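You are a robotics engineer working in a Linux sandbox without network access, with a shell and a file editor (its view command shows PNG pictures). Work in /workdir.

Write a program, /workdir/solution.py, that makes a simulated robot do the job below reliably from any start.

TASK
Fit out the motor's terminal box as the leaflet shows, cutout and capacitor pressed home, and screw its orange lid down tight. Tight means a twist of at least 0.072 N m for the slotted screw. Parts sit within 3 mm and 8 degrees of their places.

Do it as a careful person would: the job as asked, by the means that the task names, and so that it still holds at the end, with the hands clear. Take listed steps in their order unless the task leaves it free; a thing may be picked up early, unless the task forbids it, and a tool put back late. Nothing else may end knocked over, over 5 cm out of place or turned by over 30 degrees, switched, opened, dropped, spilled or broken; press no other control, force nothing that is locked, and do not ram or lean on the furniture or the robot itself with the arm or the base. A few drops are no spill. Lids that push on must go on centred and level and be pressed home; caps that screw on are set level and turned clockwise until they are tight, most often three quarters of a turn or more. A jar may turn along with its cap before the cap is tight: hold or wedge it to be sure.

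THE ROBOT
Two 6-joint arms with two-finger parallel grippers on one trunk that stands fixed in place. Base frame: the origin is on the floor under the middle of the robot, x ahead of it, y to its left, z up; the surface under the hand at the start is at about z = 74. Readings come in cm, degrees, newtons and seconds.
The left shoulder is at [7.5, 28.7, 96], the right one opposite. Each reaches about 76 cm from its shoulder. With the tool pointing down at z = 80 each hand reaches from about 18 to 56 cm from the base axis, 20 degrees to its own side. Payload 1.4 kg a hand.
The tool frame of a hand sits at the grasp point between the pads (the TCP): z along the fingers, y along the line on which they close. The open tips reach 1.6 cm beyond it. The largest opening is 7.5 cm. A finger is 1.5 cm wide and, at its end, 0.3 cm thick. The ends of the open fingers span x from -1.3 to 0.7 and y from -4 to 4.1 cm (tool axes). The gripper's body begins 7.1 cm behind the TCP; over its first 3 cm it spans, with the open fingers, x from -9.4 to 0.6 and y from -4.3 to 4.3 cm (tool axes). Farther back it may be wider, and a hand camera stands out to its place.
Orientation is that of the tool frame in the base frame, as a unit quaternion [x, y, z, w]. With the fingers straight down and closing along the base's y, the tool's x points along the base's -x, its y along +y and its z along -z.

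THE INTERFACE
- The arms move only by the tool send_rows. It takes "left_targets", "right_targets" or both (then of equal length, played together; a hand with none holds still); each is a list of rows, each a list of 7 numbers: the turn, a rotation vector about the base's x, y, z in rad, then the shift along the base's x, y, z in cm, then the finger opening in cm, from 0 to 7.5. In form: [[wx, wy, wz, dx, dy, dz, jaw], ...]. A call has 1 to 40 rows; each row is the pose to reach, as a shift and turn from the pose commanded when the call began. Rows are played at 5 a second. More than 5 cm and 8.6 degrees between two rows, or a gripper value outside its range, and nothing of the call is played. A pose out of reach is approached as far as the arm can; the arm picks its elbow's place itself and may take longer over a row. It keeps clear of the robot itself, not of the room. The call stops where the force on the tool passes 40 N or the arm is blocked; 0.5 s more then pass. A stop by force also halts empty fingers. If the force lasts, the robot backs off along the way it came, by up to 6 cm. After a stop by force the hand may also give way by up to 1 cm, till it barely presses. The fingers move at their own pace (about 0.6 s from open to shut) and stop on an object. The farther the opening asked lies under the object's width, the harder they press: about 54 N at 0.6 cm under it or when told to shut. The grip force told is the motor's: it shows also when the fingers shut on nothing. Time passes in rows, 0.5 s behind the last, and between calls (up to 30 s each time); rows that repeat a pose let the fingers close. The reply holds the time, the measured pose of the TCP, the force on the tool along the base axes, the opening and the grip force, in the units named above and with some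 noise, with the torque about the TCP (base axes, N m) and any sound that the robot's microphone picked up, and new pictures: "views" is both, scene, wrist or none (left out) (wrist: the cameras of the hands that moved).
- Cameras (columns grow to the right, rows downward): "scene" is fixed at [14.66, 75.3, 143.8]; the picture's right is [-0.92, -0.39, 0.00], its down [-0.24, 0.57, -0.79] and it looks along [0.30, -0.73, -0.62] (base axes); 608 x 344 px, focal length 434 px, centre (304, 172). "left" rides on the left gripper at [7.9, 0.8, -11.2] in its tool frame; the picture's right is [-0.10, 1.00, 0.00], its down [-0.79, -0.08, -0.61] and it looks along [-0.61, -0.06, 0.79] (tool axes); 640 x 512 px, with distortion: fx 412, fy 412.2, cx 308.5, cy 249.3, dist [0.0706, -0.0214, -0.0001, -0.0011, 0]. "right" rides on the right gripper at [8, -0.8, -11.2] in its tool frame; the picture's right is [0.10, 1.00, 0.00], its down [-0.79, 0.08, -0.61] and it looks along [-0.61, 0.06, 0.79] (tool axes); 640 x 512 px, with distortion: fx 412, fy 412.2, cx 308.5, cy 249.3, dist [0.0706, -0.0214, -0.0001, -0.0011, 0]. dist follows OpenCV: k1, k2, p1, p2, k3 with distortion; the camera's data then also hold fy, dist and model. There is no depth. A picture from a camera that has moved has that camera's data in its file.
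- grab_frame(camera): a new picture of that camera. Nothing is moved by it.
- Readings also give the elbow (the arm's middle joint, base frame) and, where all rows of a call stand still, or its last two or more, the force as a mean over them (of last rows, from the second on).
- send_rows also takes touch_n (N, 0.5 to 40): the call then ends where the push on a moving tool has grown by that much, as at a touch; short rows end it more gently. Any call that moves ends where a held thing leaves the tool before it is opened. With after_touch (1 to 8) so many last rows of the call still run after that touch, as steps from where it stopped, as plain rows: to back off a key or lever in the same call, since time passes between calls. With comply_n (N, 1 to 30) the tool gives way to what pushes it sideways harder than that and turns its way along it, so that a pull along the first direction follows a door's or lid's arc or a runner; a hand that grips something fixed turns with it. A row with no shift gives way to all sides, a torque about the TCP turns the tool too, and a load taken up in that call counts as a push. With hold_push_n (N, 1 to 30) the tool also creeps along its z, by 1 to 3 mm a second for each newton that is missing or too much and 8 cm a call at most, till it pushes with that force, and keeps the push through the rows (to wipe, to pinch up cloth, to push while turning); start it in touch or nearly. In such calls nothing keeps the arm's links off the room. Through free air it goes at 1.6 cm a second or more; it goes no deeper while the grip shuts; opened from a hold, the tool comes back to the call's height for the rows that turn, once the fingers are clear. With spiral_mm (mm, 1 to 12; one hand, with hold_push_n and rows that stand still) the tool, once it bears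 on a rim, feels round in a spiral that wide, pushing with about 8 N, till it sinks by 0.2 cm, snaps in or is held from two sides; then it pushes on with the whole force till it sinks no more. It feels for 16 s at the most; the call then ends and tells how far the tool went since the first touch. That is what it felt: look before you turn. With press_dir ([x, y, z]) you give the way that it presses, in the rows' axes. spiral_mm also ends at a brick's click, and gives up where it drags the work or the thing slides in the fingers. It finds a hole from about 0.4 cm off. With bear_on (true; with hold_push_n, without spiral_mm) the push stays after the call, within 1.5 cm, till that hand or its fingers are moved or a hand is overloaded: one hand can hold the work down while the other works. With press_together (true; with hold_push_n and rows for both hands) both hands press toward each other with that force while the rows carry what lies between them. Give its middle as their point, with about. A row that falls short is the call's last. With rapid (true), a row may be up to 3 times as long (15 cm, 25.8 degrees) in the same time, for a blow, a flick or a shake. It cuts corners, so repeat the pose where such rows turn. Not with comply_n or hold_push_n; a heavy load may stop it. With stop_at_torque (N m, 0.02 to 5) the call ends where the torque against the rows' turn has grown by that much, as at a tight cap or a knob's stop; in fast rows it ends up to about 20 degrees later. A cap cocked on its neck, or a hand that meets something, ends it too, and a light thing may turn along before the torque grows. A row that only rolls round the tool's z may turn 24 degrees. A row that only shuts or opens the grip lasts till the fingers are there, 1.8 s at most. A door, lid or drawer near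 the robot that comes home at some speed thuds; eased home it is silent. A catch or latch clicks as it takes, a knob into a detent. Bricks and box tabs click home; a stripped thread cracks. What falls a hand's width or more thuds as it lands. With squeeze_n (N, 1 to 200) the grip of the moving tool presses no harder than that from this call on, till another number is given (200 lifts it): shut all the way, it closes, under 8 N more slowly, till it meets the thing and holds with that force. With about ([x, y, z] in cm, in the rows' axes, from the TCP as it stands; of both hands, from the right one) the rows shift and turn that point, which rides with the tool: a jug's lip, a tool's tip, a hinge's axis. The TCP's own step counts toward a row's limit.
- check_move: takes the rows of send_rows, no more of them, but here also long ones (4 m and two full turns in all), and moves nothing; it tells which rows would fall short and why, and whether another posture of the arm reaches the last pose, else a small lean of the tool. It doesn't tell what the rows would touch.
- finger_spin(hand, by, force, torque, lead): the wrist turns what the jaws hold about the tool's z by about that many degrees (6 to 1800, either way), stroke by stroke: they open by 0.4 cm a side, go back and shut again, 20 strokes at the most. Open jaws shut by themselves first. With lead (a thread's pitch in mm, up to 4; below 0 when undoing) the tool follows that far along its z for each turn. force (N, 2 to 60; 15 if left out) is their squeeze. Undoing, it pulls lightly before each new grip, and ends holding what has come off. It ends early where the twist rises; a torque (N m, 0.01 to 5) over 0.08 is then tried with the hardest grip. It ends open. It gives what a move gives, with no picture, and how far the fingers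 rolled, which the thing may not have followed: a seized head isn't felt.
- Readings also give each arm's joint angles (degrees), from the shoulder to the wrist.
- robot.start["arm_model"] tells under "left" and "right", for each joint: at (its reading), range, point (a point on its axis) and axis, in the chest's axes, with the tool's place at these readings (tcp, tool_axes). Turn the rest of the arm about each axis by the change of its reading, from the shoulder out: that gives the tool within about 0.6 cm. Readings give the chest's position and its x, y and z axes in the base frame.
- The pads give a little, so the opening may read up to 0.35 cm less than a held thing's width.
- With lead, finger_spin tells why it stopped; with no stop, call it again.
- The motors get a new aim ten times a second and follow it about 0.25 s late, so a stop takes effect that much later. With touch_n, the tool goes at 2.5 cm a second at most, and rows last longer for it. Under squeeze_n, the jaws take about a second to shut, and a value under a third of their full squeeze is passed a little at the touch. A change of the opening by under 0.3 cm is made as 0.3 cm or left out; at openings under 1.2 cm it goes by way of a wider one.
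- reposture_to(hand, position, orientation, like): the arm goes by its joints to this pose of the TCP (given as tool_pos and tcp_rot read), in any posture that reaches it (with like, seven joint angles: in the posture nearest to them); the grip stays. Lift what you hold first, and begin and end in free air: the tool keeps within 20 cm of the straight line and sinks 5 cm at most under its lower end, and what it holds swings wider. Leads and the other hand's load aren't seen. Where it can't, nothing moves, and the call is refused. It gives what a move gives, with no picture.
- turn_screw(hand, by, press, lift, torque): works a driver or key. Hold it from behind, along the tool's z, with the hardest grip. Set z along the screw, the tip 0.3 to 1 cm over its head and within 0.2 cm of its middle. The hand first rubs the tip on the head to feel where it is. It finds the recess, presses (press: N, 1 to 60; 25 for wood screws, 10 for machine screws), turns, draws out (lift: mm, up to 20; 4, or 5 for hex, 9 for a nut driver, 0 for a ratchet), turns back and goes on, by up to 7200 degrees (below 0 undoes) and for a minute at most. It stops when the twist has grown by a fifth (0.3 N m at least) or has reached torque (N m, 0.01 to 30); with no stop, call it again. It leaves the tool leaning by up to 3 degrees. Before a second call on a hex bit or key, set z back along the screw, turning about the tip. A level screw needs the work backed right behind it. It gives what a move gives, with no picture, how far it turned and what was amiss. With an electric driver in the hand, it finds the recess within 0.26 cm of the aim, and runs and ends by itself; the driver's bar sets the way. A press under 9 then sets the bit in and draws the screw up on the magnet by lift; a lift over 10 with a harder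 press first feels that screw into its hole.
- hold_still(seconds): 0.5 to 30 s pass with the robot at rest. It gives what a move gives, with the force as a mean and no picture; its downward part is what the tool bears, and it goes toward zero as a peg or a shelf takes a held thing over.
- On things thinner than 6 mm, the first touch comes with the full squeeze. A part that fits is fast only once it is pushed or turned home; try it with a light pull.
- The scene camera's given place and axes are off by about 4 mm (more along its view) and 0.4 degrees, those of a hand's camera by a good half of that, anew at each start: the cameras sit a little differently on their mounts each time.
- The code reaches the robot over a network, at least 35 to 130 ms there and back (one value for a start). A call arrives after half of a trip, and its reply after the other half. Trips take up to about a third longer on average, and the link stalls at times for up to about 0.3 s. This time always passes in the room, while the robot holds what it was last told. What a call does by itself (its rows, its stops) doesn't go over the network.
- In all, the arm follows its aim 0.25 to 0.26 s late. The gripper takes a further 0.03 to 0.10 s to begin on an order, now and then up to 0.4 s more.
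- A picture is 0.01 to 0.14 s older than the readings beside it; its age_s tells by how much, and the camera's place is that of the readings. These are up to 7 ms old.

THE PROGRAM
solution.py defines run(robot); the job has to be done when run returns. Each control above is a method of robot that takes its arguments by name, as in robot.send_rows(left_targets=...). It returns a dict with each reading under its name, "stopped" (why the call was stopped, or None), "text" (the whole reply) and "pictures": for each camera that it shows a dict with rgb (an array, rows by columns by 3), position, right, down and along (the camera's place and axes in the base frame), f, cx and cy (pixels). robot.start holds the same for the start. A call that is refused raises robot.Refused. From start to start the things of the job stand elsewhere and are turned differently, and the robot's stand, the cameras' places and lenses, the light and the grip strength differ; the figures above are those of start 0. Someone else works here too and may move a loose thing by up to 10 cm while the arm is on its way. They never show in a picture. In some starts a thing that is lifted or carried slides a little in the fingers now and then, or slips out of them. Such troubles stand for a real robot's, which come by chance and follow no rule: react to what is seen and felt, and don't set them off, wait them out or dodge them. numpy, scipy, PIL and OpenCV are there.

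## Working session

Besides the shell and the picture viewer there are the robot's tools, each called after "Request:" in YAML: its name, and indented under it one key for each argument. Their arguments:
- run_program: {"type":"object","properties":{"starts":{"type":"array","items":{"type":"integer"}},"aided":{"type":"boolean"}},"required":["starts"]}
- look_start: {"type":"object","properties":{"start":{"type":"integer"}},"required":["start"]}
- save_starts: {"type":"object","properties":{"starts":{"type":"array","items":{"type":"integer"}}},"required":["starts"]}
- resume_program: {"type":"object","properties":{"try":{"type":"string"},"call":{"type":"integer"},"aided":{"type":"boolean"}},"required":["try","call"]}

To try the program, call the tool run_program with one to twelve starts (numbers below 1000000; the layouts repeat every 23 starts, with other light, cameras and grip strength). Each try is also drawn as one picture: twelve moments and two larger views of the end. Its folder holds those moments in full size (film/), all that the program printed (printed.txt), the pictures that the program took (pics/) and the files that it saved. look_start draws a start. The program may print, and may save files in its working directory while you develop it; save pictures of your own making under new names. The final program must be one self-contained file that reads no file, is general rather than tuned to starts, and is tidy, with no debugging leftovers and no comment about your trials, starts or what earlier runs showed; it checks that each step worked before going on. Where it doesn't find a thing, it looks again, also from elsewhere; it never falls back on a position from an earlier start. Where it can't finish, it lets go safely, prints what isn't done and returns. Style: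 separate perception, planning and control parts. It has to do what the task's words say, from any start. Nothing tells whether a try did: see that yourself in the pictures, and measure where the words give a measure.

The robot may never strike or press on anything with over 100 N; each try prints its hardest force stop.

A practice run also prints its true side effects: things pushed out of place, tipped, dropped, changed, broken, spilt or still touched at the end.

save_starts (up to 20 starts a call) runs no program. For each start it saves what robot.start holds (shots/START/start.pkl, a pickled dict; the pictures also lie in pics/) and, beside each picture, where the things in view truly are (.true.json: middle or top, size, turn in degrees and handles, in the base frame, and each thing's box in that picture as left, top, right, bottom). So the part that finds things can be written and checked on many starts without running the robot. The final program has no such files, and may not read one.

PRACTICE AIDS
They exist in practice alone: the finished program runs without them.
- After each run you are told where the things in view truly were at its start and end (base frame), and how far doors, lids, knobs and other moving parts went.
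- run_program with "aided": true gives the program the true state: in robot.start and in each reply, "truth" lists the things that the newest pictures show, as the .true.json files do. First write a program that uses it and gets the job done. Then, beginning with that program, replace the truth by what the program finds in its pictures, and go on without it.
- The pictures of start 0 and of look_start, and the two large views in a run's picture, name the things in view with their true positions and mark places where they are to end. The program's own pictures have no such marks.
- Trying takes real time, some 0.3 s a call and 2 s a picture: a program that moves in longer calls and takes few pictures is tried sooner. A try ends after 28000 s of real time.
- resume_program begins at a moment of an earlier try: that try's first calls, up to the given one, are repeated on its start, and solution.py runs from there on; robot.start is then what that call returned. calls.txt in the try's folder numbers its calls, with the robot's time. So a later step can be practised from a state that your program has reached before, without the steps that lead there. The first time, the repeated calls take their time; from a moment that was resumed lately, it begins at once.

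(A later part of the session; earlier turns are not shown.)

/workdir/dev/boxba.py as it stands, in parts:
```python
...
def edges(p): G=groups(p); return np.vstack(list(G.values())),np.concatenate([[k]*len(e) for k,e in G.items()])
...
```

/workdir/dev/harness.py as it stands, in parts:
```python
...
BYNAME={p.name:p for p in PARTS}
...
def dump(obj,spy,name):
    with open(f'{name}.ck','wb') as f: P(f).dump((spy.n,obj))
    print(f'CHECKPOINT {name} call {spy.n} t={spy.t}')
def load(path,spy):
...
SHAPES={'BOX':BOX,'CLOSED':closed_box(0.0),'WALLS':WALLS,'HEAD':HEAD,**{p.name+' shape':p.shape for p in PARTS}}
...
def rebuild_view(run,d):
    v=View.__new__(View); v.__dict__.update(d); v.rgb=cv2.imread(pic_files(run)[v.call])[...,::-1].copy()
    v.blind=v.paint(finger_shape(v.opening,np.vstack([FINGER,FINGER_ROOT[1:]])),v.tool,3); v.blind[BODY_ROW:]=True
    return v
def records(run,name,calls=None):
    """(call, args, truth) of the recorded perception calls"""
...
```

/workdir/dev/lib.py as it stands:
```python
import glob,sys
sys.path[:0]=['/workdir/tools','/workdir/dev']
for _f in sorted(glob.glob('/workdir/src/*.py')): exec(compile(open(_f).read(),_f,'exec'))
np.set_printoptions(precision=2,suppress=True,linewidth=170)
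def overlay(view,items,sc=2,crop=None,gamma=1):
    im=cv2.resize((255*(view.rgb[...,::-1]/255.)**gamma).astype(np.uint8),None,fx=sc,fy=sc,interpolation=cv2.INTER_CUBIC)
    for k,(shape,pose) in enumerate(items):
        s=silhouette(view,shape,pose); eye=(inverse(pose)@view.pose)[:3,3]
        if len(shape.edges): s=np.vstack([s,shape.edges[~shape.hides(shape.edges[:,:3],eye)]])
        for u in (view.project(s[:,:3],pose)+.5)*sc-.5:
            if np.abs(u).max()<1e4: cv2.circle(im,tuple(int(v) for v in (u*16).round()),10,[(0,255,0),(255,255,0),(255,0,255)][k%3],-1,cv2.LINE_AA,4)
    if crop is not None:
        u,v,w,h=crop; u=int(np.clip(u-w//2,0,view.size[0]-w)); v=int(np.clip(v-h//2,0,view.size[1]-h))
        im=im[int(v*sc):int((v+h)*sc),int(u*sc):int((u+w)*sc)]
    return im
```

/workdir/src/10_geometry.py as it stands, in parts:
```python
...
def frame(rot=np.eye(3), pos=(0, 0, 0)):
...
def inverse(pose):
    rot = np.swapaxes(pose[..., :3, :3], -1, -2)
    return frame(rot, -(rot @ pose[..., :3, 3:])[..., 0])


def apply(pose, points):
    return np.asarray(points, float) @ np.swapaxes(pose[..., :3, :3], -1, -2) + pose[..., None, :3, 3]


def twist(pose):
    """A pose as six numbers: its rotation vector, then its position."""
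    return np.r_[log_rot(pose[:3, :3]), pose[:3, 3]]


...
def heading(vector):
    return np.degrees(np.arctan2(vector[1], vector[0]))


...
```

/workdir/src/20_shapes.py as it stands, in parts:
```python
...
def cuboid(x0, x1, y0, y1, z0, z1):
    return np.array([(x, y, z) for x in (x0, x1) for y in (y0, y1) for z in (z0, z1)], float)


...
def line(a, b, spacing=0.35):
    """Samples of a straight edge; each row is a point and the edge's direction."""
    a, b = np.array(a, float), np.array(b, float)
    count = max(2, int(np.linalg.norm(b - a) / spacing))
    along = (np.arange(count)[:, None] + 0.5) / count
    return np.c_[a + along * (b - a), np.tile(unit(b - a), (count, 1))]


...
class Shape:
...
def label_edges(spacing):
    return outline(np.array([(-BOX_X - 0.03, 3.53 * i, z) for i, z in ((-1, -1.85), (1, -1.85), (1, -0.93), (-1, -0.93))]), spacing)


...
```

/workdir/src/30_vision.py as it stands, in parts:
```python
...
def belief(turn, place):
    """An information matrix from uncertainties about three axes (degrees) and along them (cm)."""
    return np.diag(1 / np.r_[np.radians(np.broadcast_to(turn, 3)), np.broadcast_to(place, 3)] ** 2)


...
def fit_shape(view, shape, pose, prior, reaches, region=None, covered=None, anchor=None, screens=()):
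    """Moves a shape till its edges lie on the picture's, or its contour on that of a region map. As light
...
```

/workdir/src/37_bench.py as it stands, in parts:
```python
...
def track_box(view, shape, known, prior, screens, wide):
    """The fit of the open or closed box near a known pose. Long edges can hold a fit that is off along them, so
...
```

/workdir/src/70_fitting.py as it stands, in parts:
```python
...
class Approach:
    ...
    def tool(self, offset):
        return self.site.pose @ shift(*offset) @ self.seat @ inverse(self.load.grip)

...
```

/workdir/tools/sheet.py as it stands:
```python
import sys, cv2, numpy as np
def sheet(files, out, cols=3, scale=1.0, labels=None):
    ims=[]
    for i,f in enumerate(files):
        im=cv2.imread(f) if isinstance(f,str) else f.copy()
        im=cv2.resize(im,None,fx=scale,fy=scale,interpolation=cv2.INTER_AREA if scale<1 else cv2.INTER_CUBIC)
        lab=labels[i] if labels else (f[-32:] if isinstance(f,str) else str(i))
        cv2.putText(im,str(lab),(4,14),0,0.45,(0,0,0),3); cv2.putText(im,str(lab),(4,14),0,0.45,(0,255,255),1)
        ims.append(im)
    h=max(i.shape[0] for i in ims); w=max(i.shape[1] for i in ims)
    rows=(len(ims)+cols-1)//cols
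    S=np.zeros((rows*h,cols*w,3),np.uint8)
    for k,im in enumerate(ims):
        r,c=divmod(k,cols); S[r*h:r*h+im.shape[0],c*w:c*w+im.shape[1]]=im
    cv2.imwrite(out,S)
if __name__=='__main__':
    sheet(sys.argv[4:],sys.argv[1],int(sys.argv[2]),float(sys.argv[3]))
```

View /workdir/tmp/a.png

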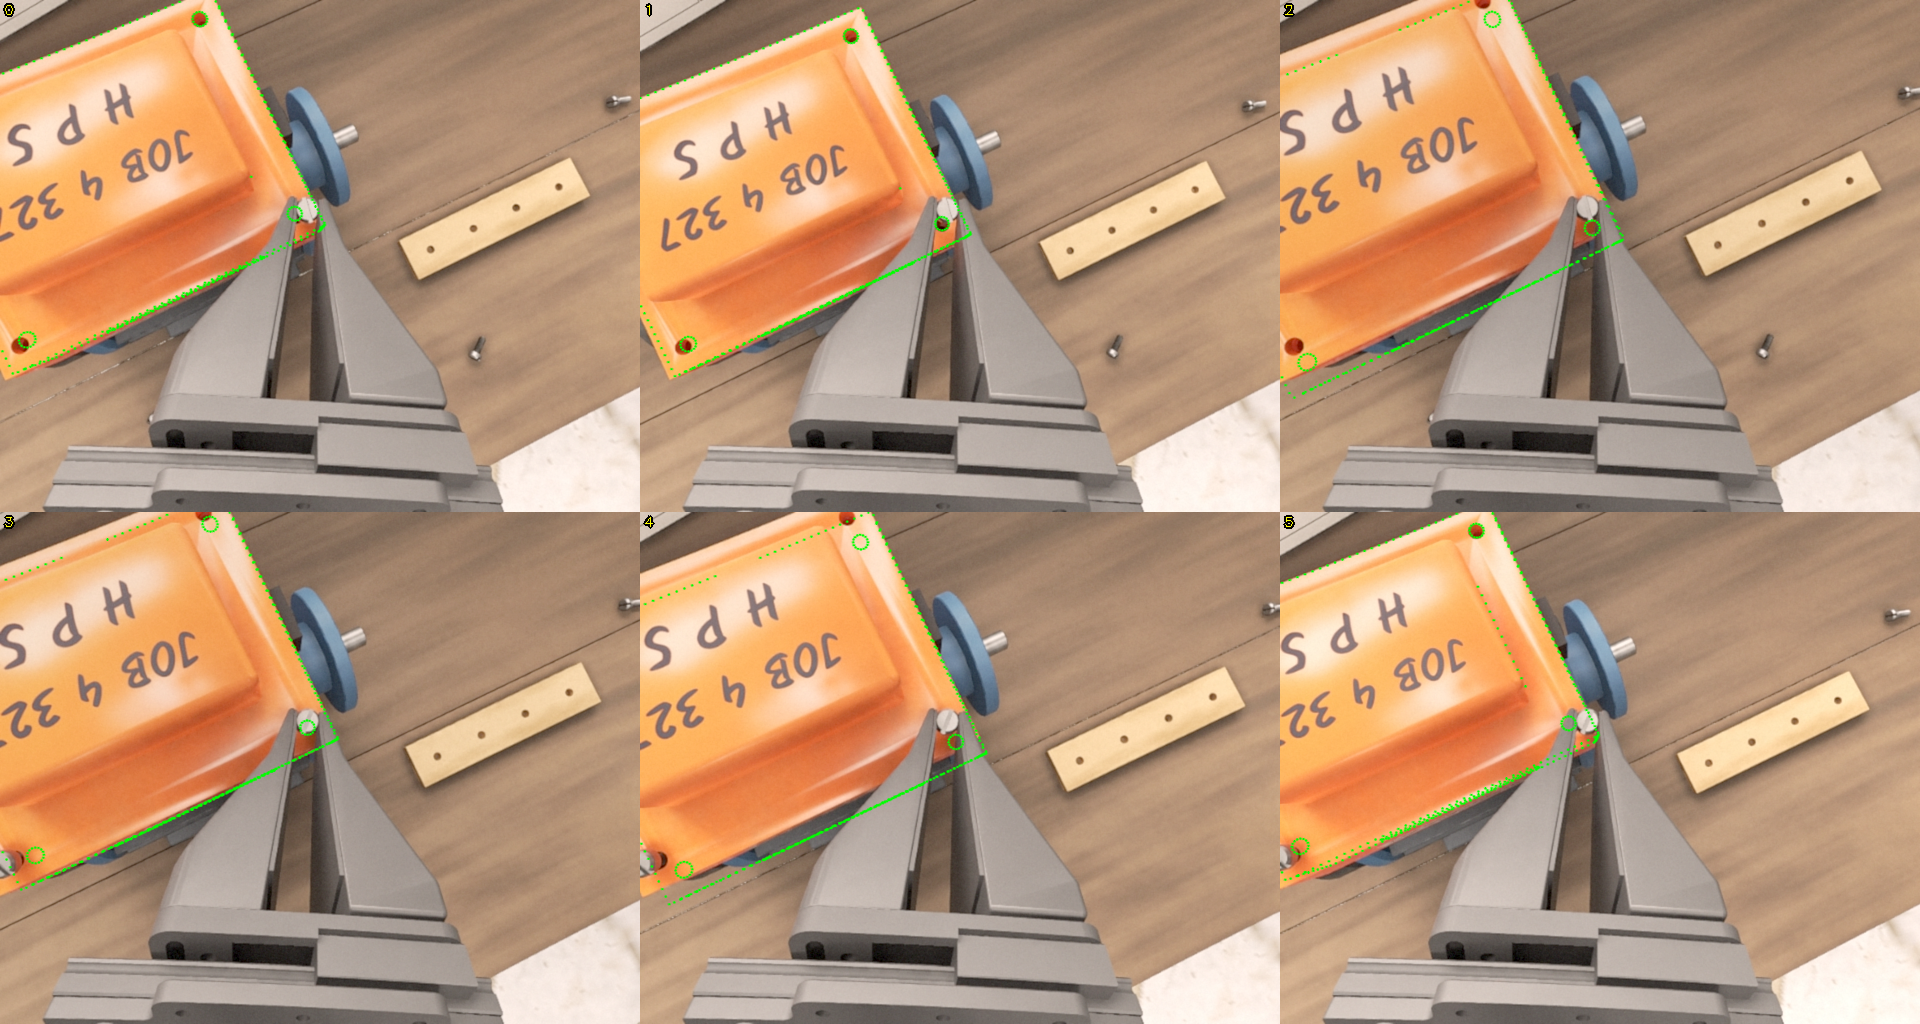

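```bash
cd /workdir; sed -n '/^class Shape/,/^def box_shape/p' src/20_shapes.py | head -90; sed -n '/^def silhouette/,/^class Fit/p' src/30_vision.py; grep -n -A14 "^def lid_shape" src/20_shapes.py; grep -n -B1 -A6 "^WALLS\|^def label_edges" src/20_shapes.py; sed -n '/^def best_shift/,/^def cover/p' src/30_vision.py
```

```text
class Shape:
    def __init__(self, solids, edges=(), spacing=0.15):
        self.solids = [np.asarray(s, float) for s in solids]
        self.faces = [np.unique(ConvexHull(s).equations.round(6), axis=0) for s in self.solids]
        self.edges = np.vstack(edges) if len(edges) else np.zeros((0, 6))
        self.points = np.vstack(self.solids)
        self.spacing = spacing

    def hides(self, points, eye, skin=0.03):
        """Which points (own frame) lie inside or behind this shape, seen from the eye."""
        ray = eye - points
        length = np.linalg.norm(ray, axis=1)
        ray = ray / length[:, None]
        hidden = np.zeros(len(points), bool)
        for faces in self.faces:
            slope = ray @ faces[:, :3].T
            reach = -(points @ faces[:, :3].T + faces[:, 3] + skin) / np.where(slope == 0, 1e-12, slope)
            enter = np.where(slope < 0, reach, 0).max(1)
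            hidden |= np.maximum(enter, 0) < np.minimum(np.where(slope >= 0, reach, np.inf).min(1), length)
        return hidden


CORNERS = ((-1, -1), (-1, 1), (1, -1), (1, 1))

# The box's frame: origin in the middle of the rim, y along the motor's shaft towards the fan, z up.
BOX_X, BOX_Y, BOX_WALL, BOX_HEIGHT, BOX_FLOOR = 5.2, 6.4, 0.3, 2.5, -2.2
RIM_Z = TABLE_Z + 14.6
HOLES = np.array([(4.3 * i, 5.5 * j, 0.0) for i, j in CORNERS])
NOTCH_HALF, NOTCH_DEPTH = 0.75, 1.6
SOCKET = np.array([-3.0, -2.7, -1.5])
PEGS = np.array([-3.0, 2.2, BOX_FLOOR])
CLIPS = np.array([0.8, 0.0, -1.9])


def label_edges(spacing):
    return outline(np.array([(-BOX_X - 0.03, 3.53 * i, z) for i, z in ((-1, -1.85), (1, -1.85), (1, -0.93), (-1, -0.93))]), spacing)


def box_shape():
def silhouette(view, shape, pose):
    """Samples of the shape's outer contour, directed so that their normals point outwards."""
    hulls, samples = [], []
    for solid in shape.solids:
        flat = view.project(solid, pose)
        order = cv2.convexHull(flat.astype(np.float32), returnPoints=False).ravel()
        hulls.append(flat[order])
        loop = solid[np.r_[order, order[0]]]
        steps = np.diff(loop, axis=0)
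        ends = np.r_[0, np.cumsum(np.linalg.norm(steps, axis=1))]
        at = np.arange(shape.spacing / 2, ends[-1], shape.spacing)
        side = np.searchsorted(ends, at) - 1
        along = unit(steps[side])
        samples.append(np.c_[loop[side] + along * (at - ends[side])[:, None], along])
    samples = np.vstack(samples)
    pixels, normals = pixels_and_normals(view, samples, pose)
    probe = pixels + 1.5 * normals
    free = np.ones(len(samples), bool)
    for hull in hulls:
        steps = np.roll(hull, -1, 0) - hull
        offset = probe[:, None] - hull
        free &= (steps[:, 0] * offset[..., 1] - steps[:, 1] * offset[..., 0]).min(1) < 0
    return samples[free]


def pixels_and_normals(view, samples, pose):
    pixels = view.project(samples[:, :3], pose)
    along = unit(view.project(samples[:, :3] + 0.01 * samples[:, 3:], pose) - pixels)
    return pixels, along[:, ::-1] * (1, -1)


def find_edges(image, pixels, normals, reach):
    """Offset and strength of the best edge on each normal: any in a colour image, a falling one in a map."""
    steps = np.arange(-reach - 1.5, reach + 1.51, 0.5)
    across = pixels[:, None] + steps[None, :, None] * normals[:, None]
    along = (normals[:, ::-1] * (1, -1))[:, None]
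    values = sum(sample(image, across + k * along) for k in (-1, 0, 1)) / 3
    change = values[:, :-2] - values[:, 2:]
    if image.ndim == 3:
        slope = np.linalg.norm(change, axis=2) * np.sqrt(90 / np.clip(values.mean((1, 2)), 35, 90))[:, None]
    else:
        slope = 255 * change
    steps = steps[1:-1]
    peak = (slope[:, 1:-1] >= slope[:, :-2]) & (slope[:, 1:-1] > slope[:, 2:])
    merit = np.where(peak, np.sqrt(np.clip(slope[:, 1:-1], 0, 60)) * np.exp(-((steps[1:-1] / reach) ** 2)), 0)
    best, row = merit.argmax(1) + 1, np.arange(len(pixels))
    before, at, after = slope[row, best - 1], slope[row, best], slope[row, best + 1]
    fine = np.clip(0.5 * (before - after) / np.minimum(before - 2 * at + after, -1e-6), -1, 1)
    return steps[best] + 0.5 * fine, np.where(merit.max(1) > 0, at, 0)


class Fit:
182:def lid_shape():
183-    hood = np.maximum(brick(HOOD_X, HOOD_Y, LID_TOP, 0.45)[0], (-9, -9, 0))
184-    edges = [circle(x, y, LID_PLATE, 0.283, 16) for x, y, _ in HOLES]
185-    edges += [line((-2.4, y, LID_PLATE), (2.4, y, LID_PLATE)) for y in (-HOOD_Y, HOOD_Y)]
186-    return Shape([cuboid(-5.215, 5.215, -6.415, 6.415, 0, LID_PLATE), hood], edges, 0.3)
187-
188-
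189-HEAD_RADIUS, HEAD_HEIGHT, SHANK_RADIUS, SHANK_LENGTH = 0.4, 0.33, 0.24, 1.46
190-
191-
192-def screw_shape():
193-    head = rod(2, (0, 0, 0), (0, HEAD_RADIUS), (HEAD_HEIGHT - 0.05, HEAD_RADIUS), (HEAD_HEIGHT, HEAD_RADIUS - 0.05))
194-    shank = rod(2, (0, 0, 0), (-SHANK_LENGTH, 0.19), (0.07 - SHANK_LENGTH, SHANK_RADIUS), (0, SHANK_RADIUS))
195-    return Shape([head, shank], [], 0.07)
196-
80-
81:def label_edges(spacing):
82-    return outline(np.array([(-BOX_X - 0.03, 3.53 * i, z) for i, z in ((-1, -1.85), (1, -1.85), (1, -0.93), (-1, -0.93))]), spacing)
83-
84-
85-def box_shape():
86-    a, b, wall, low = BOX_X, BOX_Y, BOX_WALL, -BOX_HEIGHT
87-    solids = [
--
119-BOX, MOTOR = box_shape(), motor_shape()
120:WALLS = Shape([cuboid(-BOX_X, BOX_X, -BOX_Y, BOX_Y, -BOX_HEIGHT, 0)], [label_edges(0.1)], 0.1)
121-PLATFORM = Shape([cuboid(-8, 16.3, -42, 42, 79.0, 86.8)])
122-
123-# A finger in the tool's frame: z, then the x of its two edges and its thickness at that z.
124-FINGER = np.array([(1.5, -0.52, 0.57, 0.25), (0.1, -1.85, 0.6, 0.49), (-1.3, -3.06, 0.6, 0.75), (-5.0, -5.7, 0.6, 2.3)])
125-FINGER_ROOT = np.array([FINGER[-1], (-7.1, -9.2, 0.7, 2.7)])
126-TIP_Z, FULL_OPENING = FINGER[0, 0], 7.5
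def best_shift(view, shape, pose, reach, screens=()):
    """The pose moved by up to reach cm across the line of sight to where the shape's edges match best."""
    pad = int(reach * view.focal[0] / np.linalg.norm(pose[:3, 3] - view.pose[:3, 3]) / 2) + 1
    maps = np.pad(edge_maps(view), ((0, 0), (pad, pad), (pad, pad)), constant_values=1.5)
    pixels, normals = pixels_and_normals(view, visible_edges(view, shape, pose, True, screens)[0], pose)
    layers = np.round(np.arctan2(normals[:, 1], normals[:, 0]) * 8 / np.pi).astype(int) % 8
    score, inside = np.zeros((2 * pad + 1,) * 2), view.inside(pixels)
    for (column, row), layer in zip((pixels[inside] / 2 + 0.25).astype(int), layers[inside]):
        score += maps[layer, row : row + 2 * pad + 1, column : column + 2 * pad + 1]
    return moved_in_picture(view, pose, 2 * (np.array(cv2.minMaxLoc(score)[3]) - pad))
```

```bash
cd /workdir; sed -n '/^def visible_edges/,/^def silhouette/p' src/30_vision.py; cat > dev/t27.py <<'E'
from harness import *
import lib
run='074_start111'; R=list(records(run,'fit_held',range(514,536)))+list(records(run,'fit_held',range(640,668)))
for n,(v,part,grip,screens),truth in R:
    shape,pose=screens[-1]
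    if n in (514,640): ref=pose
    known=frame(rz(heading(ref[:3,0])),ref[:3,3]); sc=screens[:-1]+[(part.shape,v.tool@grip)]
    p=apply(inverse(pose),[(v.tool@grip)[:3,3]]); row=[]
    for tilt in (.25,.7,1.5):
        f=fit_shape(v,shape,known,belief((tilt,tilt,.7),.5),(7,5,3,2,2,2,2),screens=sc); row.append(f'{f.share:.2f} {(apply(f.pose,p)-apply(known,p))[0].round(2)} {np.degrees(twist(inverse(known)@f.pose)[:3]).round(1)}')
    print(n,*row,sep=' | ')
E
cd dev; python t27.py
```

```text
def visible_edges(view, shape, pose, inner, screens):
    """The samples of a shape's edges that no other shape hides, and which of them are on its contour."""
    samples = silhouette(view, shape, pose)
    contour = len(samples)
    if inner and len(shape.edges):
        eye = (inverse(pose) @ view.pose)[:3, 3]
        samples = np.vstack([samples, shape.edges[~shape.hides(shape.edges[:, :3], eye)]])
    visible = np.ones(len(samples), bool)
    for screen, where in screens:
        into = inverse(where)
        visible &= ~screen.hides(apply(into @ pose, samples[:, :3]), (into @ view.pose)[:3, 3], -0.1)
    return samples[visible], np.flatnonzero(visible) < contour


def fit_shape(view, shape, pose, prior, reaches, region=None, covered=None, anchor=None, screens=()):
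    """Moves a shape till its edges lie on the picture's, or its contour on that of a region map. As light
    spills over a contour, this may lie a fraction of a pixel too far in or out all round."""
    anchor = pose if anchor is None else anchor
    image = view.image if region is None else region
    result = Fit(pose)
    for reach in reaches:
        samples, contour = visible_edges(view, shape, pose, region is None, screens)
        pixels, normals = pixels_and_normals(view, samples, pose)
        usable = view.sees(pixels)
        if covered is not None:
            usable &= ~view.lookup(covered, pixels)
        if usable.sum() < 8:
            return Fit(pose)
        points, contour, pixels, normals = samples[usable, :3], contour[usable], pixels[usable], normals[usable]
        offset, strength = find_edges(image, pixels, normals, reach)
        found, scale = pixels + offset[:, None] * normals, max(0.5, reach / 4)
        for _ in range(4):
            now = view.project(points, pose)
            miss = np.sum((found - now) * normals, 1)
            nudged = [view.project(points, pose @ from_twist(step)) for step in 1e-3 * np.eye(6)]
            slope = np.stack([np.sum((n - now) * normals, 1) for n in nudged], 1) * 1e3
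            weight = (strength > 5) * np.minimum(strength / 15, 1) / (1 + (miss / scale) ** 2) / (2 * scale) ** 2
            spill = weight * contour / np.sqrt(weight @ contour + 1 / 0.25**2)
            information = slope.T @ (slope * weight[:, None]) - np.outer(spill @ slope, spill @ slope)
            pull = slope.T @ (weight * miss - spill * (spill @ miss)) - prior @ twist(inverse(anchor) @ pose)
            pose = pose @ from_twist(np.linalg.solve(information + prior, pull))
        good = (strength > 5) & (np.abs(miss) < 2 * scale)
        result = Fit(pose, information, good.mean(), int(good.sum()))
    return result


def redness(view):
    """A soft map of the box's red and the lid's orange."""
    red, green, blue = np.moveaxis(view.image, 2, 0)
    return np.clip(((red - (green + blue) / 2) / (red + 15) - 0.33) / 0.12, 0, 1)


def moved_in_picture(view, pose, pixels):
    """A pose moved across the line of sight by so many pixels."""
    here = view.project(pose[None, :3, 3])
    before, after = view.rays(np.vstack([here, here + pixels]))
    return frame(pose[:3, :3], pose[:3, 3] + (after - before) * np.linalg.norm(pose[:3, 3] - view.pose[:3, 3]))


@functools.lru_cache(maxsize=2)
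def edge_maps(view):
    """For eight directions of the normal, how clear an edge there is near each pixel of a half-sized picture."""
    small = cv2.resize(view.image, None, fx=0.5, fy=0.5, interpolation=cv2.INTER_AREA)
    across, down = (cv2.Sobel(small, -1, *order) / 4 for order in ((1, 0), (0, 1)))
    slopes = np.array([np.linalg.norm(across * np.cos(a) + down * np.sin(a), axis=2) for a in np.arange(8) * np.pi / 8])
    clear = np.sqrt(np.clip(slopes - np.roll(slopes, 4, 0) - 3, 0, 60)).astype(np.float32)
    clear[:, grown(view.blind, 2)[::2, ::2]] = 1.5
    return np.array([cv2.GaussianBlur(layer, (0, 0), 1.0) for layer in clear])


def best_shift(view, shape, pose, reach, screens=()):
    """The pose moved by up to reach cm across the line of sight to where the shape's edges match best."""
    pad = int(reach * view.focal[0] / np.linalg.norm(pose[:3, 3] - view.pose[:3, 3]) / 2) + 1
    maps = np.pad(edge_maps(view), ((0, 0), (pad, pad), (pad, pad)), constant_values=1.5)
    pixels, normals = pixels_and_normals(view, visible_edges(view, shape, pose, True, screens)[0], pose)
    layers = np.round(np.arctan2(normals[:, 1], normals[:, 0]) * 8 / np.pi).astype(int) % 8
    score, inside = np.zeros((2 * pad + 1,) * 2), view.inside(pixels)
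    for (column, row), layer in zip((pixels[inside] / 2 + 0.25).astype(int), layers[inside]):
        score += maps[layer, row : row + 2 * pad + 1, column : column + 2 * pad + 1]
    return moved_in_picture(view, pose, 2 * (np.array(cv2.minMaxLoc(score)[3]) - pad))
514 | 0.84 [-0.    0.   -0.01] [ 0.  -0.1 -0. ] | 0.77 [0.11 0.02 0.05] [-0.2  0.9 -0. ] | 0.86 [0.17 0.02 0.09] [-0.3  1.4  0. ]
516 | 0.83 [-0.   -0.01 -0.01] [-0.  -0.1 -0.1] | 0.79 [0.08 0.01 0.04] [-0.3  0.6 -0.1] | 0.80 [0.13 0.02 0.11] [-0.6  1.3 -0.1]
518 | 0.75 [ 0.15  0.1  -0.36] [ 0.1 -0.5  0.2] | 0.85 [0.07 0.18 0.16] [-0.4  1.3  0.1] | 0.83 [0.11 0.16 0.27] [0.1 2.1 0.1]
520 | 0.70 [ 0.15  0.08 -0.42] [ 0.1 -0.4  0.2] | 0.73 [0.02 0.16 0.04] [-0.2  0.9  0.1] | 0.85 [0.09 0.16 0.11] [-0.5  1.7  0.2]
522 | 0.89 [ 0.02  0.16 -0.31] [ 0.1 -0.5  0.3] | 0.90 [-0.02  0.14 -0.44] [ 0.3 -1.4  0.4] | 0.84 [-0.03  0.05 -0.41] [ 2.3 -1.3  0.4]
524 | 0.74 [ 0.08  0.13 -0.33] [ 0.1 -0.4  0.3] | 0.86 [-0.01  0.15 -0.59] [-0.1 -2.4  0.4] | 0.85 [-0.02  0.17 -0.63] [-0.5 -2.7  0.3]
526 | 0.67 [ 0.1   0.12 -0.33] [ 0.1 -0.3  0.2] | 0.85 [ 0.03  0.13 -0.59] [ 0.2 -2.4  0.3] | 0.86 [ 0.02  0.13 -0.63] [ 0.  -2.7  0.3]
528 | 0.50 [0.06 0.05 0.09] [-0.1 -0.4  0.6] | 0.87 [-0.16  0.12 -0.11] [ 0.2 -3.7  0. ] | 0.86 [-0.17  0.12 -0.17] [ 0.4 -4.1 -0. ]
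530 | 0.78 [-0.09  0.09 -0.07] [ 0.1  0.6 -0.3] | 0.90 [-0.02  0.05 -0.02] [ 0.2  1.3 -0.1] | 0.88 [-0.01  0.04 -0.01] [ 0.3  1.3 -0.1]
532 | 0.59 [ 0.05  0.04 -0.4 ] [ 0.1 -0.4 -0. ] | 0.84 [-0.07  0.03 -0.8 ] [ 0.1 -3.2  0. ] | 0.82 [-0.01  0.07  0.  ] [ 0.4  1.2 -0. ]
534 | 0.52 [ 0.03  0.04 -0.42] [ 0.1 -0.4  0. ] | 0.87 [-0.15  0.19  0.01] [-0.4 -3.6  0.1] | 0.84 [-0.15  0.1  -0.33] [ 1.7 -3.9  0.1]
640 | 0.81 [-0.02 -0.   -0.05] [ 0.1 -0.4  0. ] | 0.92 [-0.15 -0.02 -0.35] [ 0.2 -2.6  0.1] | 0.93 [-0.16 -0.02 -0.39] [ 0.3 -2.9  0.1]
642 | 0.70 [ 0.05 -0.03  0.11] [0.1 0.1 0.3] | 0.83 [0.02 0.   0.51] [0.  1.9 0.1] | 0.92 [0.04 0.01 0.65] [0.  2.7 0. ]
644 | 0.93 [-0.    0.    0.02] [ 0.1 -0.5  0.3] | 0.93 [-0.04 -0.02 -0.09] [ 0.2 -1.3  0.4] | 0.92 [-0.05 -0.02 -0.11] [ 0.3 -1.4  0.4]
646 | 0.74 [-0.   -0.01  0.01] [ 0.  -0.6  0.2] | 0.90 [-0.05 -0.02 -0.15] [ 0.  -1.8  0.4] | 0.89 [-0.06 -0.02 -0.17] [-0.2 -2.   0.4]
648 | 0.77 [ 0.09 -0.16  0.01] [ 0.1 -0.3  1. ] | 0.77 [ 0.03 -0.18 -0.23] [ 0.2 -1.9  1.2] | 0.77 [ 0.02 -0.19 -0.27] [ 0.4 -2.2  1.2]
650 | 0.78 [ 0.14 -0.22 -0.02] [ 0.  -0.3  0.9] | 0.77 [ 0.07 -0.24 -0.32] [ 0.1 -2.3  1.2] | 0.77 [ 0.05 -0.25 -0.36] [ 0.2 -2.6  1.2]
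652 | 0.73 [ 0.13 -0.34 -0.  ] [-0.  -0.3  0.2] | 0.77 [ 0.08 -0.36 -0.23] [ 0.3 -1.9  0.4] | 0.61 [ 0.03  0.04 -0.35] [ 0.5 -2.7  0.3]
654 | 0.77 [ 0.09 -0.28 -0.04] [ 0.  -0.5  0.2] | 0.90 [-0.   -0.27 -0.32] [-0.1 -2.5  0.4] | 0.89 [-0.02 -0.27 -0.35] [ 0.  -2.7  0.4]
656 | 0.79 [ 0.01 -0.31 -0.03] [ 0.1 -0.4  0.1] | 0.82 [-0.07 -0.33 -0.29] [ 0.1 -2.2  0.3] | 0.84 [-0.09 -0.33 -0.34] [-0.  -2.6  0.3]
658 | 0.55 [ 0.03 -0.1  -0.02] [ 0.1 -0.3 -0. ] | 0.68 [-0.07  0.07 -0.36] [ 0.5 -2.5  0.2] | 0.73 [-0.09  0.25 -0.41] [ 0.2 -3.   0.2]
660 | 0.57 [ 0.08  0.25 -0.02] [-0.  -0.4 -0.1] | 0.73 [-0.03  0.3  -0.35] [ 0.1 -2.8  0.1] | 0.73 [-0.04  0.29 -0.4 ] [ 0.3 -3.1  0.1]
662 | 0.79 [ 0.09 -0.3  -0.14] [ 0.1 -0.5  0.3] | 0.87 [-0.07 -0.31 -0.45] [ 0.1 -3.1  0.4] | 0.87 [-0.11 -0.31 -0.51] [ 0.1 -3.6  0.4]
664 | 0.57 [-0.06 -0.04 -0.13] [ 0.1 -0.5  0.1] | 0.87 [-0.21 -0.02 -0.46] [-0.3 -3.3  0.2] | 0.86 [-0.23 -0.01 -0.49] [-0.4 -3.6  0.1]
666 | 0.58 [ 0.07 -0.17 -0.15] [ 0.1 -0.2 -0. ] | 0.92 [-0.09 -0.22 -0.74] [ 0.3 -4.   0.2] | 0.90 [-0.12 -0.21 -0.83] [ 0.1 -4.7  0.1]
```

```bash
cd /workdir; cat > dev/t27.py <<'E'
from harness import *
from sheet import sheet
run='074_start111'; R=list(records(run,'fit_held',range(514,536)))+list(records(run,'fit_held',range(640,668)))
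ims=[]
for n,(v,part,grip,screens),truth in R:
    shape,pose=screens[-1]
    if n in (514,640): ref=pose
    known=frame(rz(heading(ref[:3,0])),ref[:3,3]); sc=screens[:-1]+[(part.shape,v.tool@grip)]
    p=apply(inverse(pose),[(v.tool@grip)[:3,3]]); row=[]
    for sh,tilt in ((shape,1.5),(LID.shape,1.5),(LID.shape,.7)):
        f=fit_shape(v,sh,known,belief((tilt,tilt,.7),.5),(7,5,3,2,2,2,2),screens=sc); row.append(f'{f.share:.2f} {(apply(f.pose,p)-apply(known,p))[0].round(2)} {np.degrees(twist(inverse(known)@f.pose)[:3]).round(1)}')
        if n in (520,522,666) and tilt>1: ims.append(overlay(v,[(sh,f.pose)],2,None,.65)[:800,:800])
    print(n,*row,sep=' | ')
sheet(ims[::2]+ims[1::2],'/workdir/tmp/a.png',3,.75)
E
cd dev; python t27.py
```

```text
514 | 0.86 [0.17 0.02 0.09] [-0.3  1.4  0. ] | 1.00 [ 0.16 -0.03 -0.04] [0.3 0.8 0.1] | 1.00 [ 0.15 -0.03 -0.05] [0.3 0.8 0.1]
516 | 0.80 [0.13 0.02 0.11] [-0.6  1.3 -0.1] | 1.00 [ 0.16 -0.04 -0.04] [0.3 0.8 0. ] | 1.00 [ 0.16 -0.04 -0.05] [0.3 0.8 0. ]
518 | 0.83 [0.11 0.16 0.27] [0.1 2.1 0.1] | 0.97 [ 0.08  0.13 -0.  ] [0.3 0.8 0.2] | 0.97 [ 0.08  0.13 -0.01] [0.3 0.7 0.2]
520 | 0.85 [0.09 0.16 0.11] [-0.5  1.7  0.2] | 1.00 [ 0.09  0.12 -0.08] [0.4 0.9 0.2] | 1.00 [ 0.08  0.12 -0.08] [0.4 0.8 0.2]
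522 | 0.84 [-0.03  0.05 -0.41] [ 2.3 -1.3  0.4] | 1.00 [ 0.04  0.17 -0.03] [0.3 0.8 0.3] | 1.00 [ 0.03  0.17 -0.03] [0.3 0.7 0.3]
524 | 0.85 [-0.02  0.17 -0.63] [-0.5 -2.7  0.3] | 1.00 [ 0.02  0.18 -0.04] [0.5 0.8 0.3] | 1.00 [ 0.02  0.19 -0.04] [0.4 0.7 0.2]
526 | 0.86 [ 0.02  0.13 -0.63] [ 0.  -2.7  0.3] | 0.99 [ 0.03  0.18 -0.08] [0.6 0.8 0.2] | 0.99 [ 0.02  0.18 -0.08] [0.5 0.7 0.2]
528 | 0.86 [-0.17  0.12 -0.17] [ 0.4 -4.1 -0. ] | 1.00 [-0.05  0.07 -0.06] [ 0.5  0.9 -0.1] | 1.00 [-0.05  0.07 -0.06] [ 0.5  0.9 -0.1]
530 | 0.88 [-0.01  0.04 -0.01] [ 0.3  1.3 -0.1] | 0.99 [-0.03  0.06 -0.08] [ 0.4  0.9 -0.1] | 0.99 [-0.04  0.06 -0.08] [ 0.3  0.9 -0.2]
532 | 0.82 [-0.01  0.07  0.  ] [ 0.4  1.2 -0. ] | 0.99 [-0.04  0.1  -0.03] [ 0.4  0.9 -0.1] | 0.99 [-0.05  0.1  -0.03] [ 0.3  0.8 -0.1]
534 | 0.84 [-0.15  0.1  -0.33] [ 1.7 -3.9  0.1] | 0.99 [-0.08  0.12 -0.05] [ 0.4  0.9 -0.1] | 0.99 [-0.08  0.12 -0.06] [ 0.4  0.8 -0.1]
640 | 0.93 [-0.16 -0.02 -0.39] [ 0.3 -2.9  0.1] | 0.95 [-0.07  0.02  0.22] [ 0.2  0.5 -0. ] | 0.94 [-0.08  0.02  0.17] [ 0.2  0.2 -0. ]
642 | 0.92 [0.04 0.01 0.65] [0.  2.7 0. ] | 0.99 [ 0.05 -0.04  0.09] [0.3 0.1 0.3] | 0.99 [ 0.05 -0.04  0.08] [0.3 0.  0.3]
644 | 0.92 [-0.05 -0.02 -0.11] [ 0.3 -1.4  0.4] | 0.98 [0.01 0.02 0.3 ] [0.2 0.8 0.2] | 0.98 [0.01 0.02 0.29] [0.2 0.7 0.2]
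646 | 0.89 [-0.06 -0.02 -0.17] [-0.2 -2.   0.4] | 1.00 [-0.02 -0.    0.17] [0.4 0.2 0.3] | 1.00 [-0.02 -0.    0.16] [0.3 0.1 0.3]
648 | 0.77 [ 0.02 -0.19 -0.27] [ 0.4 -2.2  1.2] | 0.87 [ 0.05 -0.13  0.25] [0.5 0.7 0.9] | 0.87 [ 0.04 -0.13  0.25] [0.5 0.7 0.9]
650 | 0.77 [ 0.05 -0.25 -0.36] [ 0.2 -2.6  1.2] | 0.86 [ 0.1  -0.19  0.25] [0.5 0.8 0.9] | 0.87 [ 0.09 -0.19  0.25] [0.5 0.8 0.9]
652 | 0.61 [ 0.03  0.04 -0.35] [ 0.5 -2.7  0.3] | 0.89 [ 0.09 -0.31  0.22] [0.5 0.8 0.3] | 0.88 [ 0.09 -0.3   0.23] [0.4 0.8 0.3]
654 | 0.89 [-0.02 -0.27 -0.35] [ 0.  -2.7  0.4] | 0.93 [ 0.04 -0.22  0.22] [0.4 0.7 0.2] | 0.99 [ 0.03 -0.23  0.11] [0.3 0.  0.2]
656 | 0.84 [-0.09 -0.33 -0.34] [-0.  -2.6  0.3] | 0.89 [-0.04 -0.29  0.23] [0.5 0.7 0.1] | 0.90 [-0.05 -0.28  0.23] [0.4 0.7 0.1]
658 | 0.73 [-0.09  0.25 -0.41] [ 0.2 -3.   0.2] | 0.54 [-0.03 -0.17  0.07] [ 0.3 -0.1  0.1] | 0.54 [-0.03 -0.16  0.1 ] [ 0.2 -0.   0.1]
660 | 0.73 [-0.04  0.29 -0.4 ] [ 0.3 -3.1  0.1] | 0.50 [ 0.01 -0.    0.04] [ 0.2 -0.5  0.1] | 0.50 [ 0.02 -0.02  0.06] [ 0.1 -0.3  0.1]
662 | 0.87 [-0.11 -0.31 -0.51] [ 0.1 -3.6  0.4] | 0.93 [ 0.02 -0.25  0.24] [0.2 1.  0.3] | 0.93 [ 0.01 -0.26  0.23] [0.2 0.9 0.3]
664 | 0.86 [-0.23 -0.01 -0.49] [-0.4 -3.6  0.1] | 0.93 [-0.14 -0.01  0.11] [0.2 0.3 0.1] | 0.92 [-0.15 -0.01  0.02] [ 0.1 -0.3  0.1]
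666 | 0.90 [-0.12 -0.21 -0.83] [ 0.1 -4.7  0.1] | 0.97 [-0.04 -0.16  0.05] [0.4 0.1 0. ] | 0.97 [-0.04 -0.16  0.07] [0.3 0.2 0. ]
```

View /workdir/tmp/a.png

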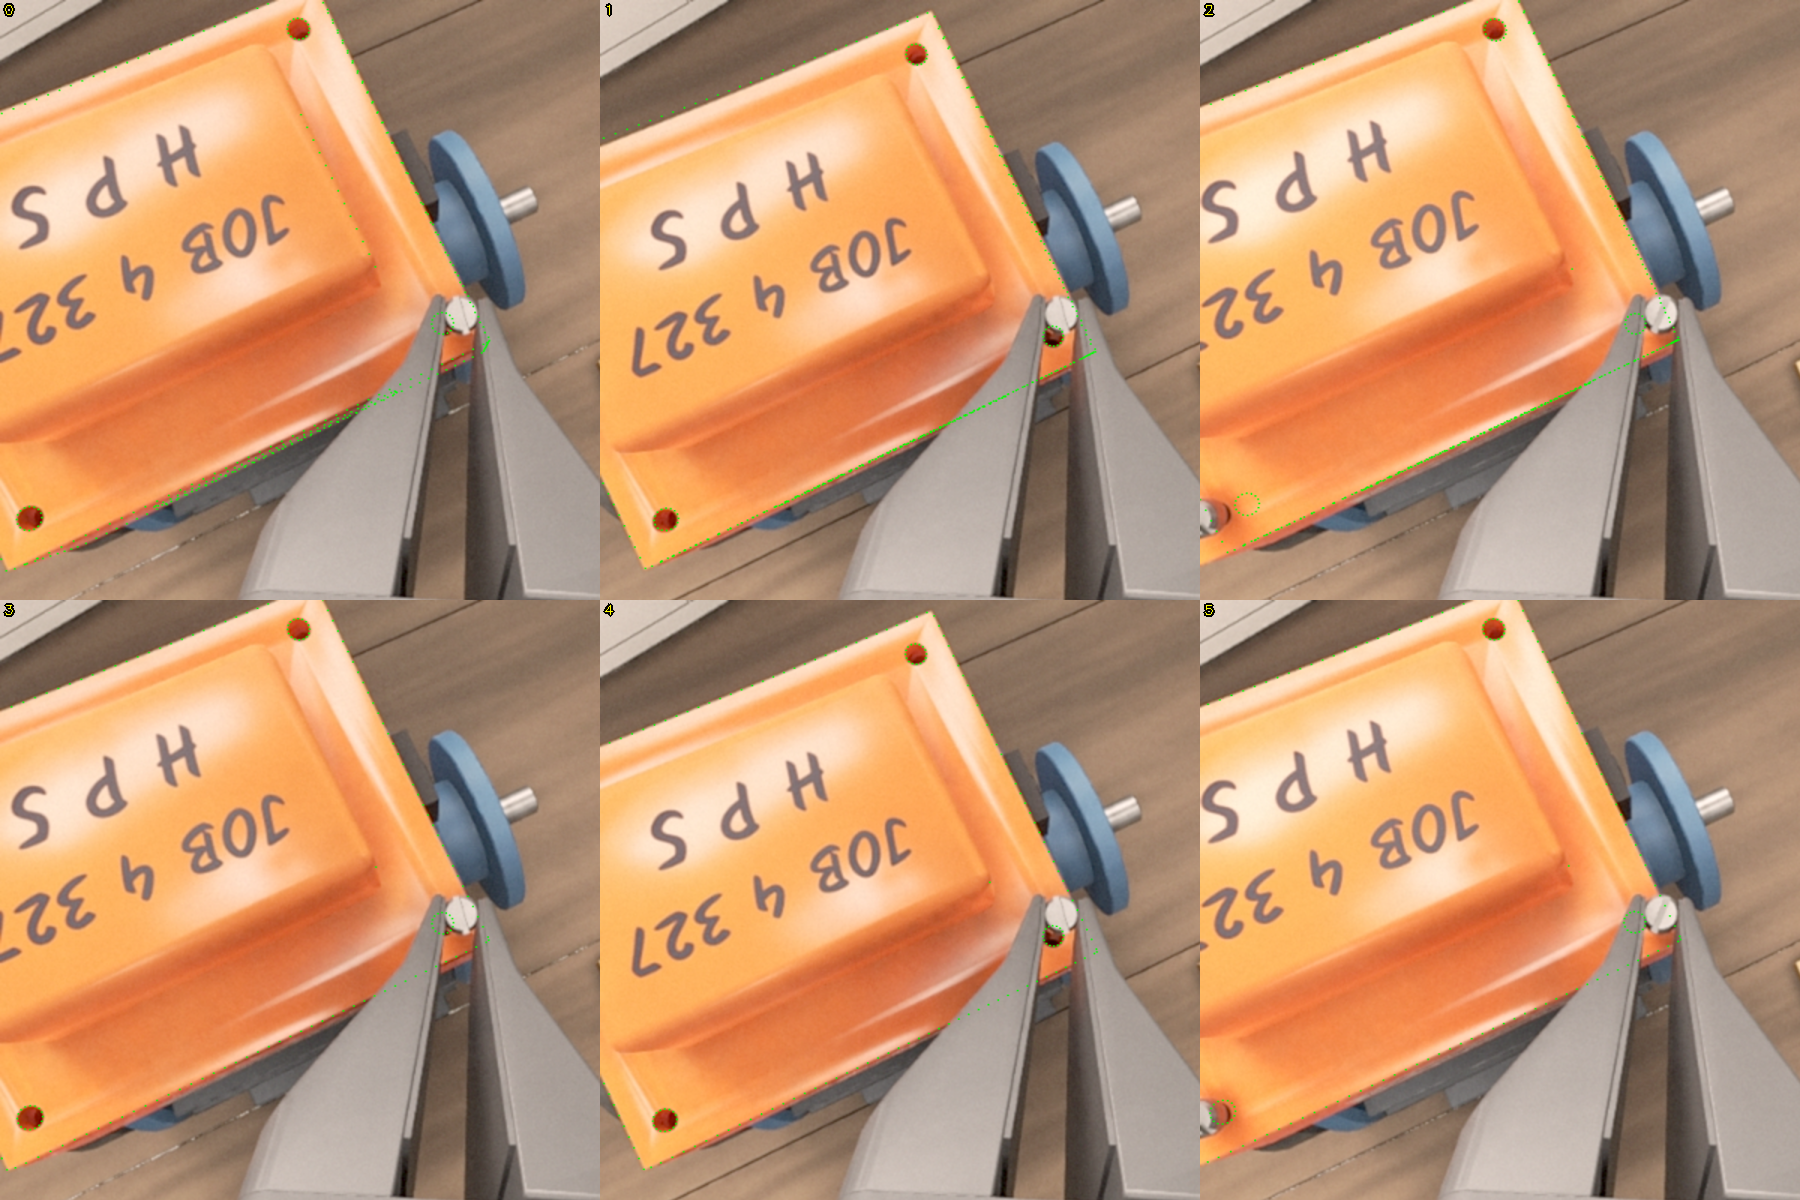

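```bash
cd /workdir; cat tmp/reg.txt | tail -n +6; cat > dev/t28.py <<'E'
from harness import *
@functools.lru_cache(None)
def cb(slip,sx,sy,label):
    low=np.array([-BOX_X+(0 if sx<0 else 3),-BOX_Y+(0 if sy<0 else 3)]); high=np.array([BOX_X-(0 if sx>0 else 3),BOX_Y-(0 if sy>0 else 3)])
    solids=list(LID.shape.solids); edges=[LID.shape.edges]
    if sx: solids.append(cuboid(*sorted((sx*BOX_X,sx*(BOX_X-.1))),-BOX_Y,BOX_Y,-BOX_HEIGHT,0)-slip*Y); edges.append(line((sx*5.215,-6.415,0),(sx*5.215,6.415,0),.3))
    if sy: solids.append(cuboid(-BOX_X,BOX_X,*sorted((sy*BOX_Y,sy*(BOX_Y-.1))),-BOX_HEIGHT,0)-slip*Y); edges.append(line((-5.215,sy*6.415,0),(5.215,sy*6.415,0),.3))
    if sx<0 and label: edges.append(label_edges(0.2) - np.r_[slip * Y, 0, 0, 0])
    return Shape(solids,edges,.3)
def hybrid(v,pose,slip,k,label=True):
    e=(inverse(pose)@v.pose)[:3,3]; s=np.sign(e[:2])*((np.abs(e[:2])-(BOX_X,BOX_Y))/e[2]>k)
    return cb(slip,int(s[0]),int(s[1]),label)
VAR={'lid.25':(lambda v,p,s:LID.shape,.25),'lid.7':(lambda v,p,s:LID.shape,.7),'hyb.3':(lambda v,p,s:hybrid(v,p,s,.3),.5)}
out=[]
for run in sorted(os.path.basename(os.path.dirname(p)) for p in glob.glob(f'/workdir/runs/{sys.argv[1]}*/records.pkl')):
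    last=-99; seq=0
    class U(pickle.Unpickler):
        def persistent_load(s,i): return BYNAME[i[1]] if i[0]=='part' else SHAPES[i[1]] if i[0]=='shape' else i[1]
    with open(f'/workdir/runs/{run}/records.pkl','rb') as f:
        while True:
            try: k,n,blob=pickle.load(f)
            except EOFError: break
            if k!='fit_held': continue
            args,truth=U(io.BytesIO(blob)).load()
            if not(args[1] is SCREW and len(args)>3 and len(args[3])): continue
            v=rebuild_view(run,args[0]); grip,screens=args[2:]; shape,pose=screens[-1]; slip=round(float(-shape.solids[-1][:,1].mean()),3)
            if n-last>12: seq+=1; cur={k:pose for k in VAR}; g0=grip
            last=n
            sc=screens[:-1]+[(SCREW.shape,v.tool@grip)]; mid=apply(v.tool@grip,[(0,0,-.56)])
            lid=[t for t in truth if 'lid' in t['name']]; scr=[t for t in truth if 'slotted' in t['name']]
            tr=None
            if lid and scr:
                L=frame(rz(heading(pose[:3,0])),np.array(lid[0]['centre'])-1.3*Z); c=min((np.array(t['centre']) for t in scr),key=lambda c:np.linalg.norm(c-mid[0])); tr=apply(inverse(L),[c])[0]
            e=(inverse(pose)@v.pose)[:3,3]
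            res={'old':(apply(inverse(pose),mid)[0],0,pose)}
            for nm,(mk,tilt) in VAR.items():
                known=frame(rz(heading(cur[nm][:3,0])),cur[nm][:3,3])
                ft=track_box(v,mk(v,known,slip),known,belief((tilt,tilt,.7),.5),sc,False); cur[nm]=ft.pose; res[nm]=(apply(inverse(ft.pose),mid)[0],ft.share,ft.pose)
            out.append((run,seq,n,tr,(np.abs(e[:2])-(BOX_X,BOX_Y))/e[2],res,mid))
pickle.dump(out,open(f'/workdir/tmp/site_{sys.argv[1]}.pkl','wb'))
E
cd dev; time (python t28.py 074 & python t28.py 070; wait)
```

```text
95 9 9 gone [] new [] bare 4675 4674 lid [1.18]
93 9 9 gone [] new [] bare 4185 4330 lid [0.99]
92 9 9 gone [] new [] bare 4444 4466 lid [1.12]
114 9 9 gone [] new [] bare 4556 4556 lid [0.72]
111 9 9 gone [] new [] bare 4702 4740 lid [1.13]
103 9 9 gone [] new [] bare 4322 4344 lid [1.02]
101 9 9 gone [] new [] bare 4624 4624 lid [1.15]
real	3m54.169s
user	4m2.352s
sys	0m2.907s
```

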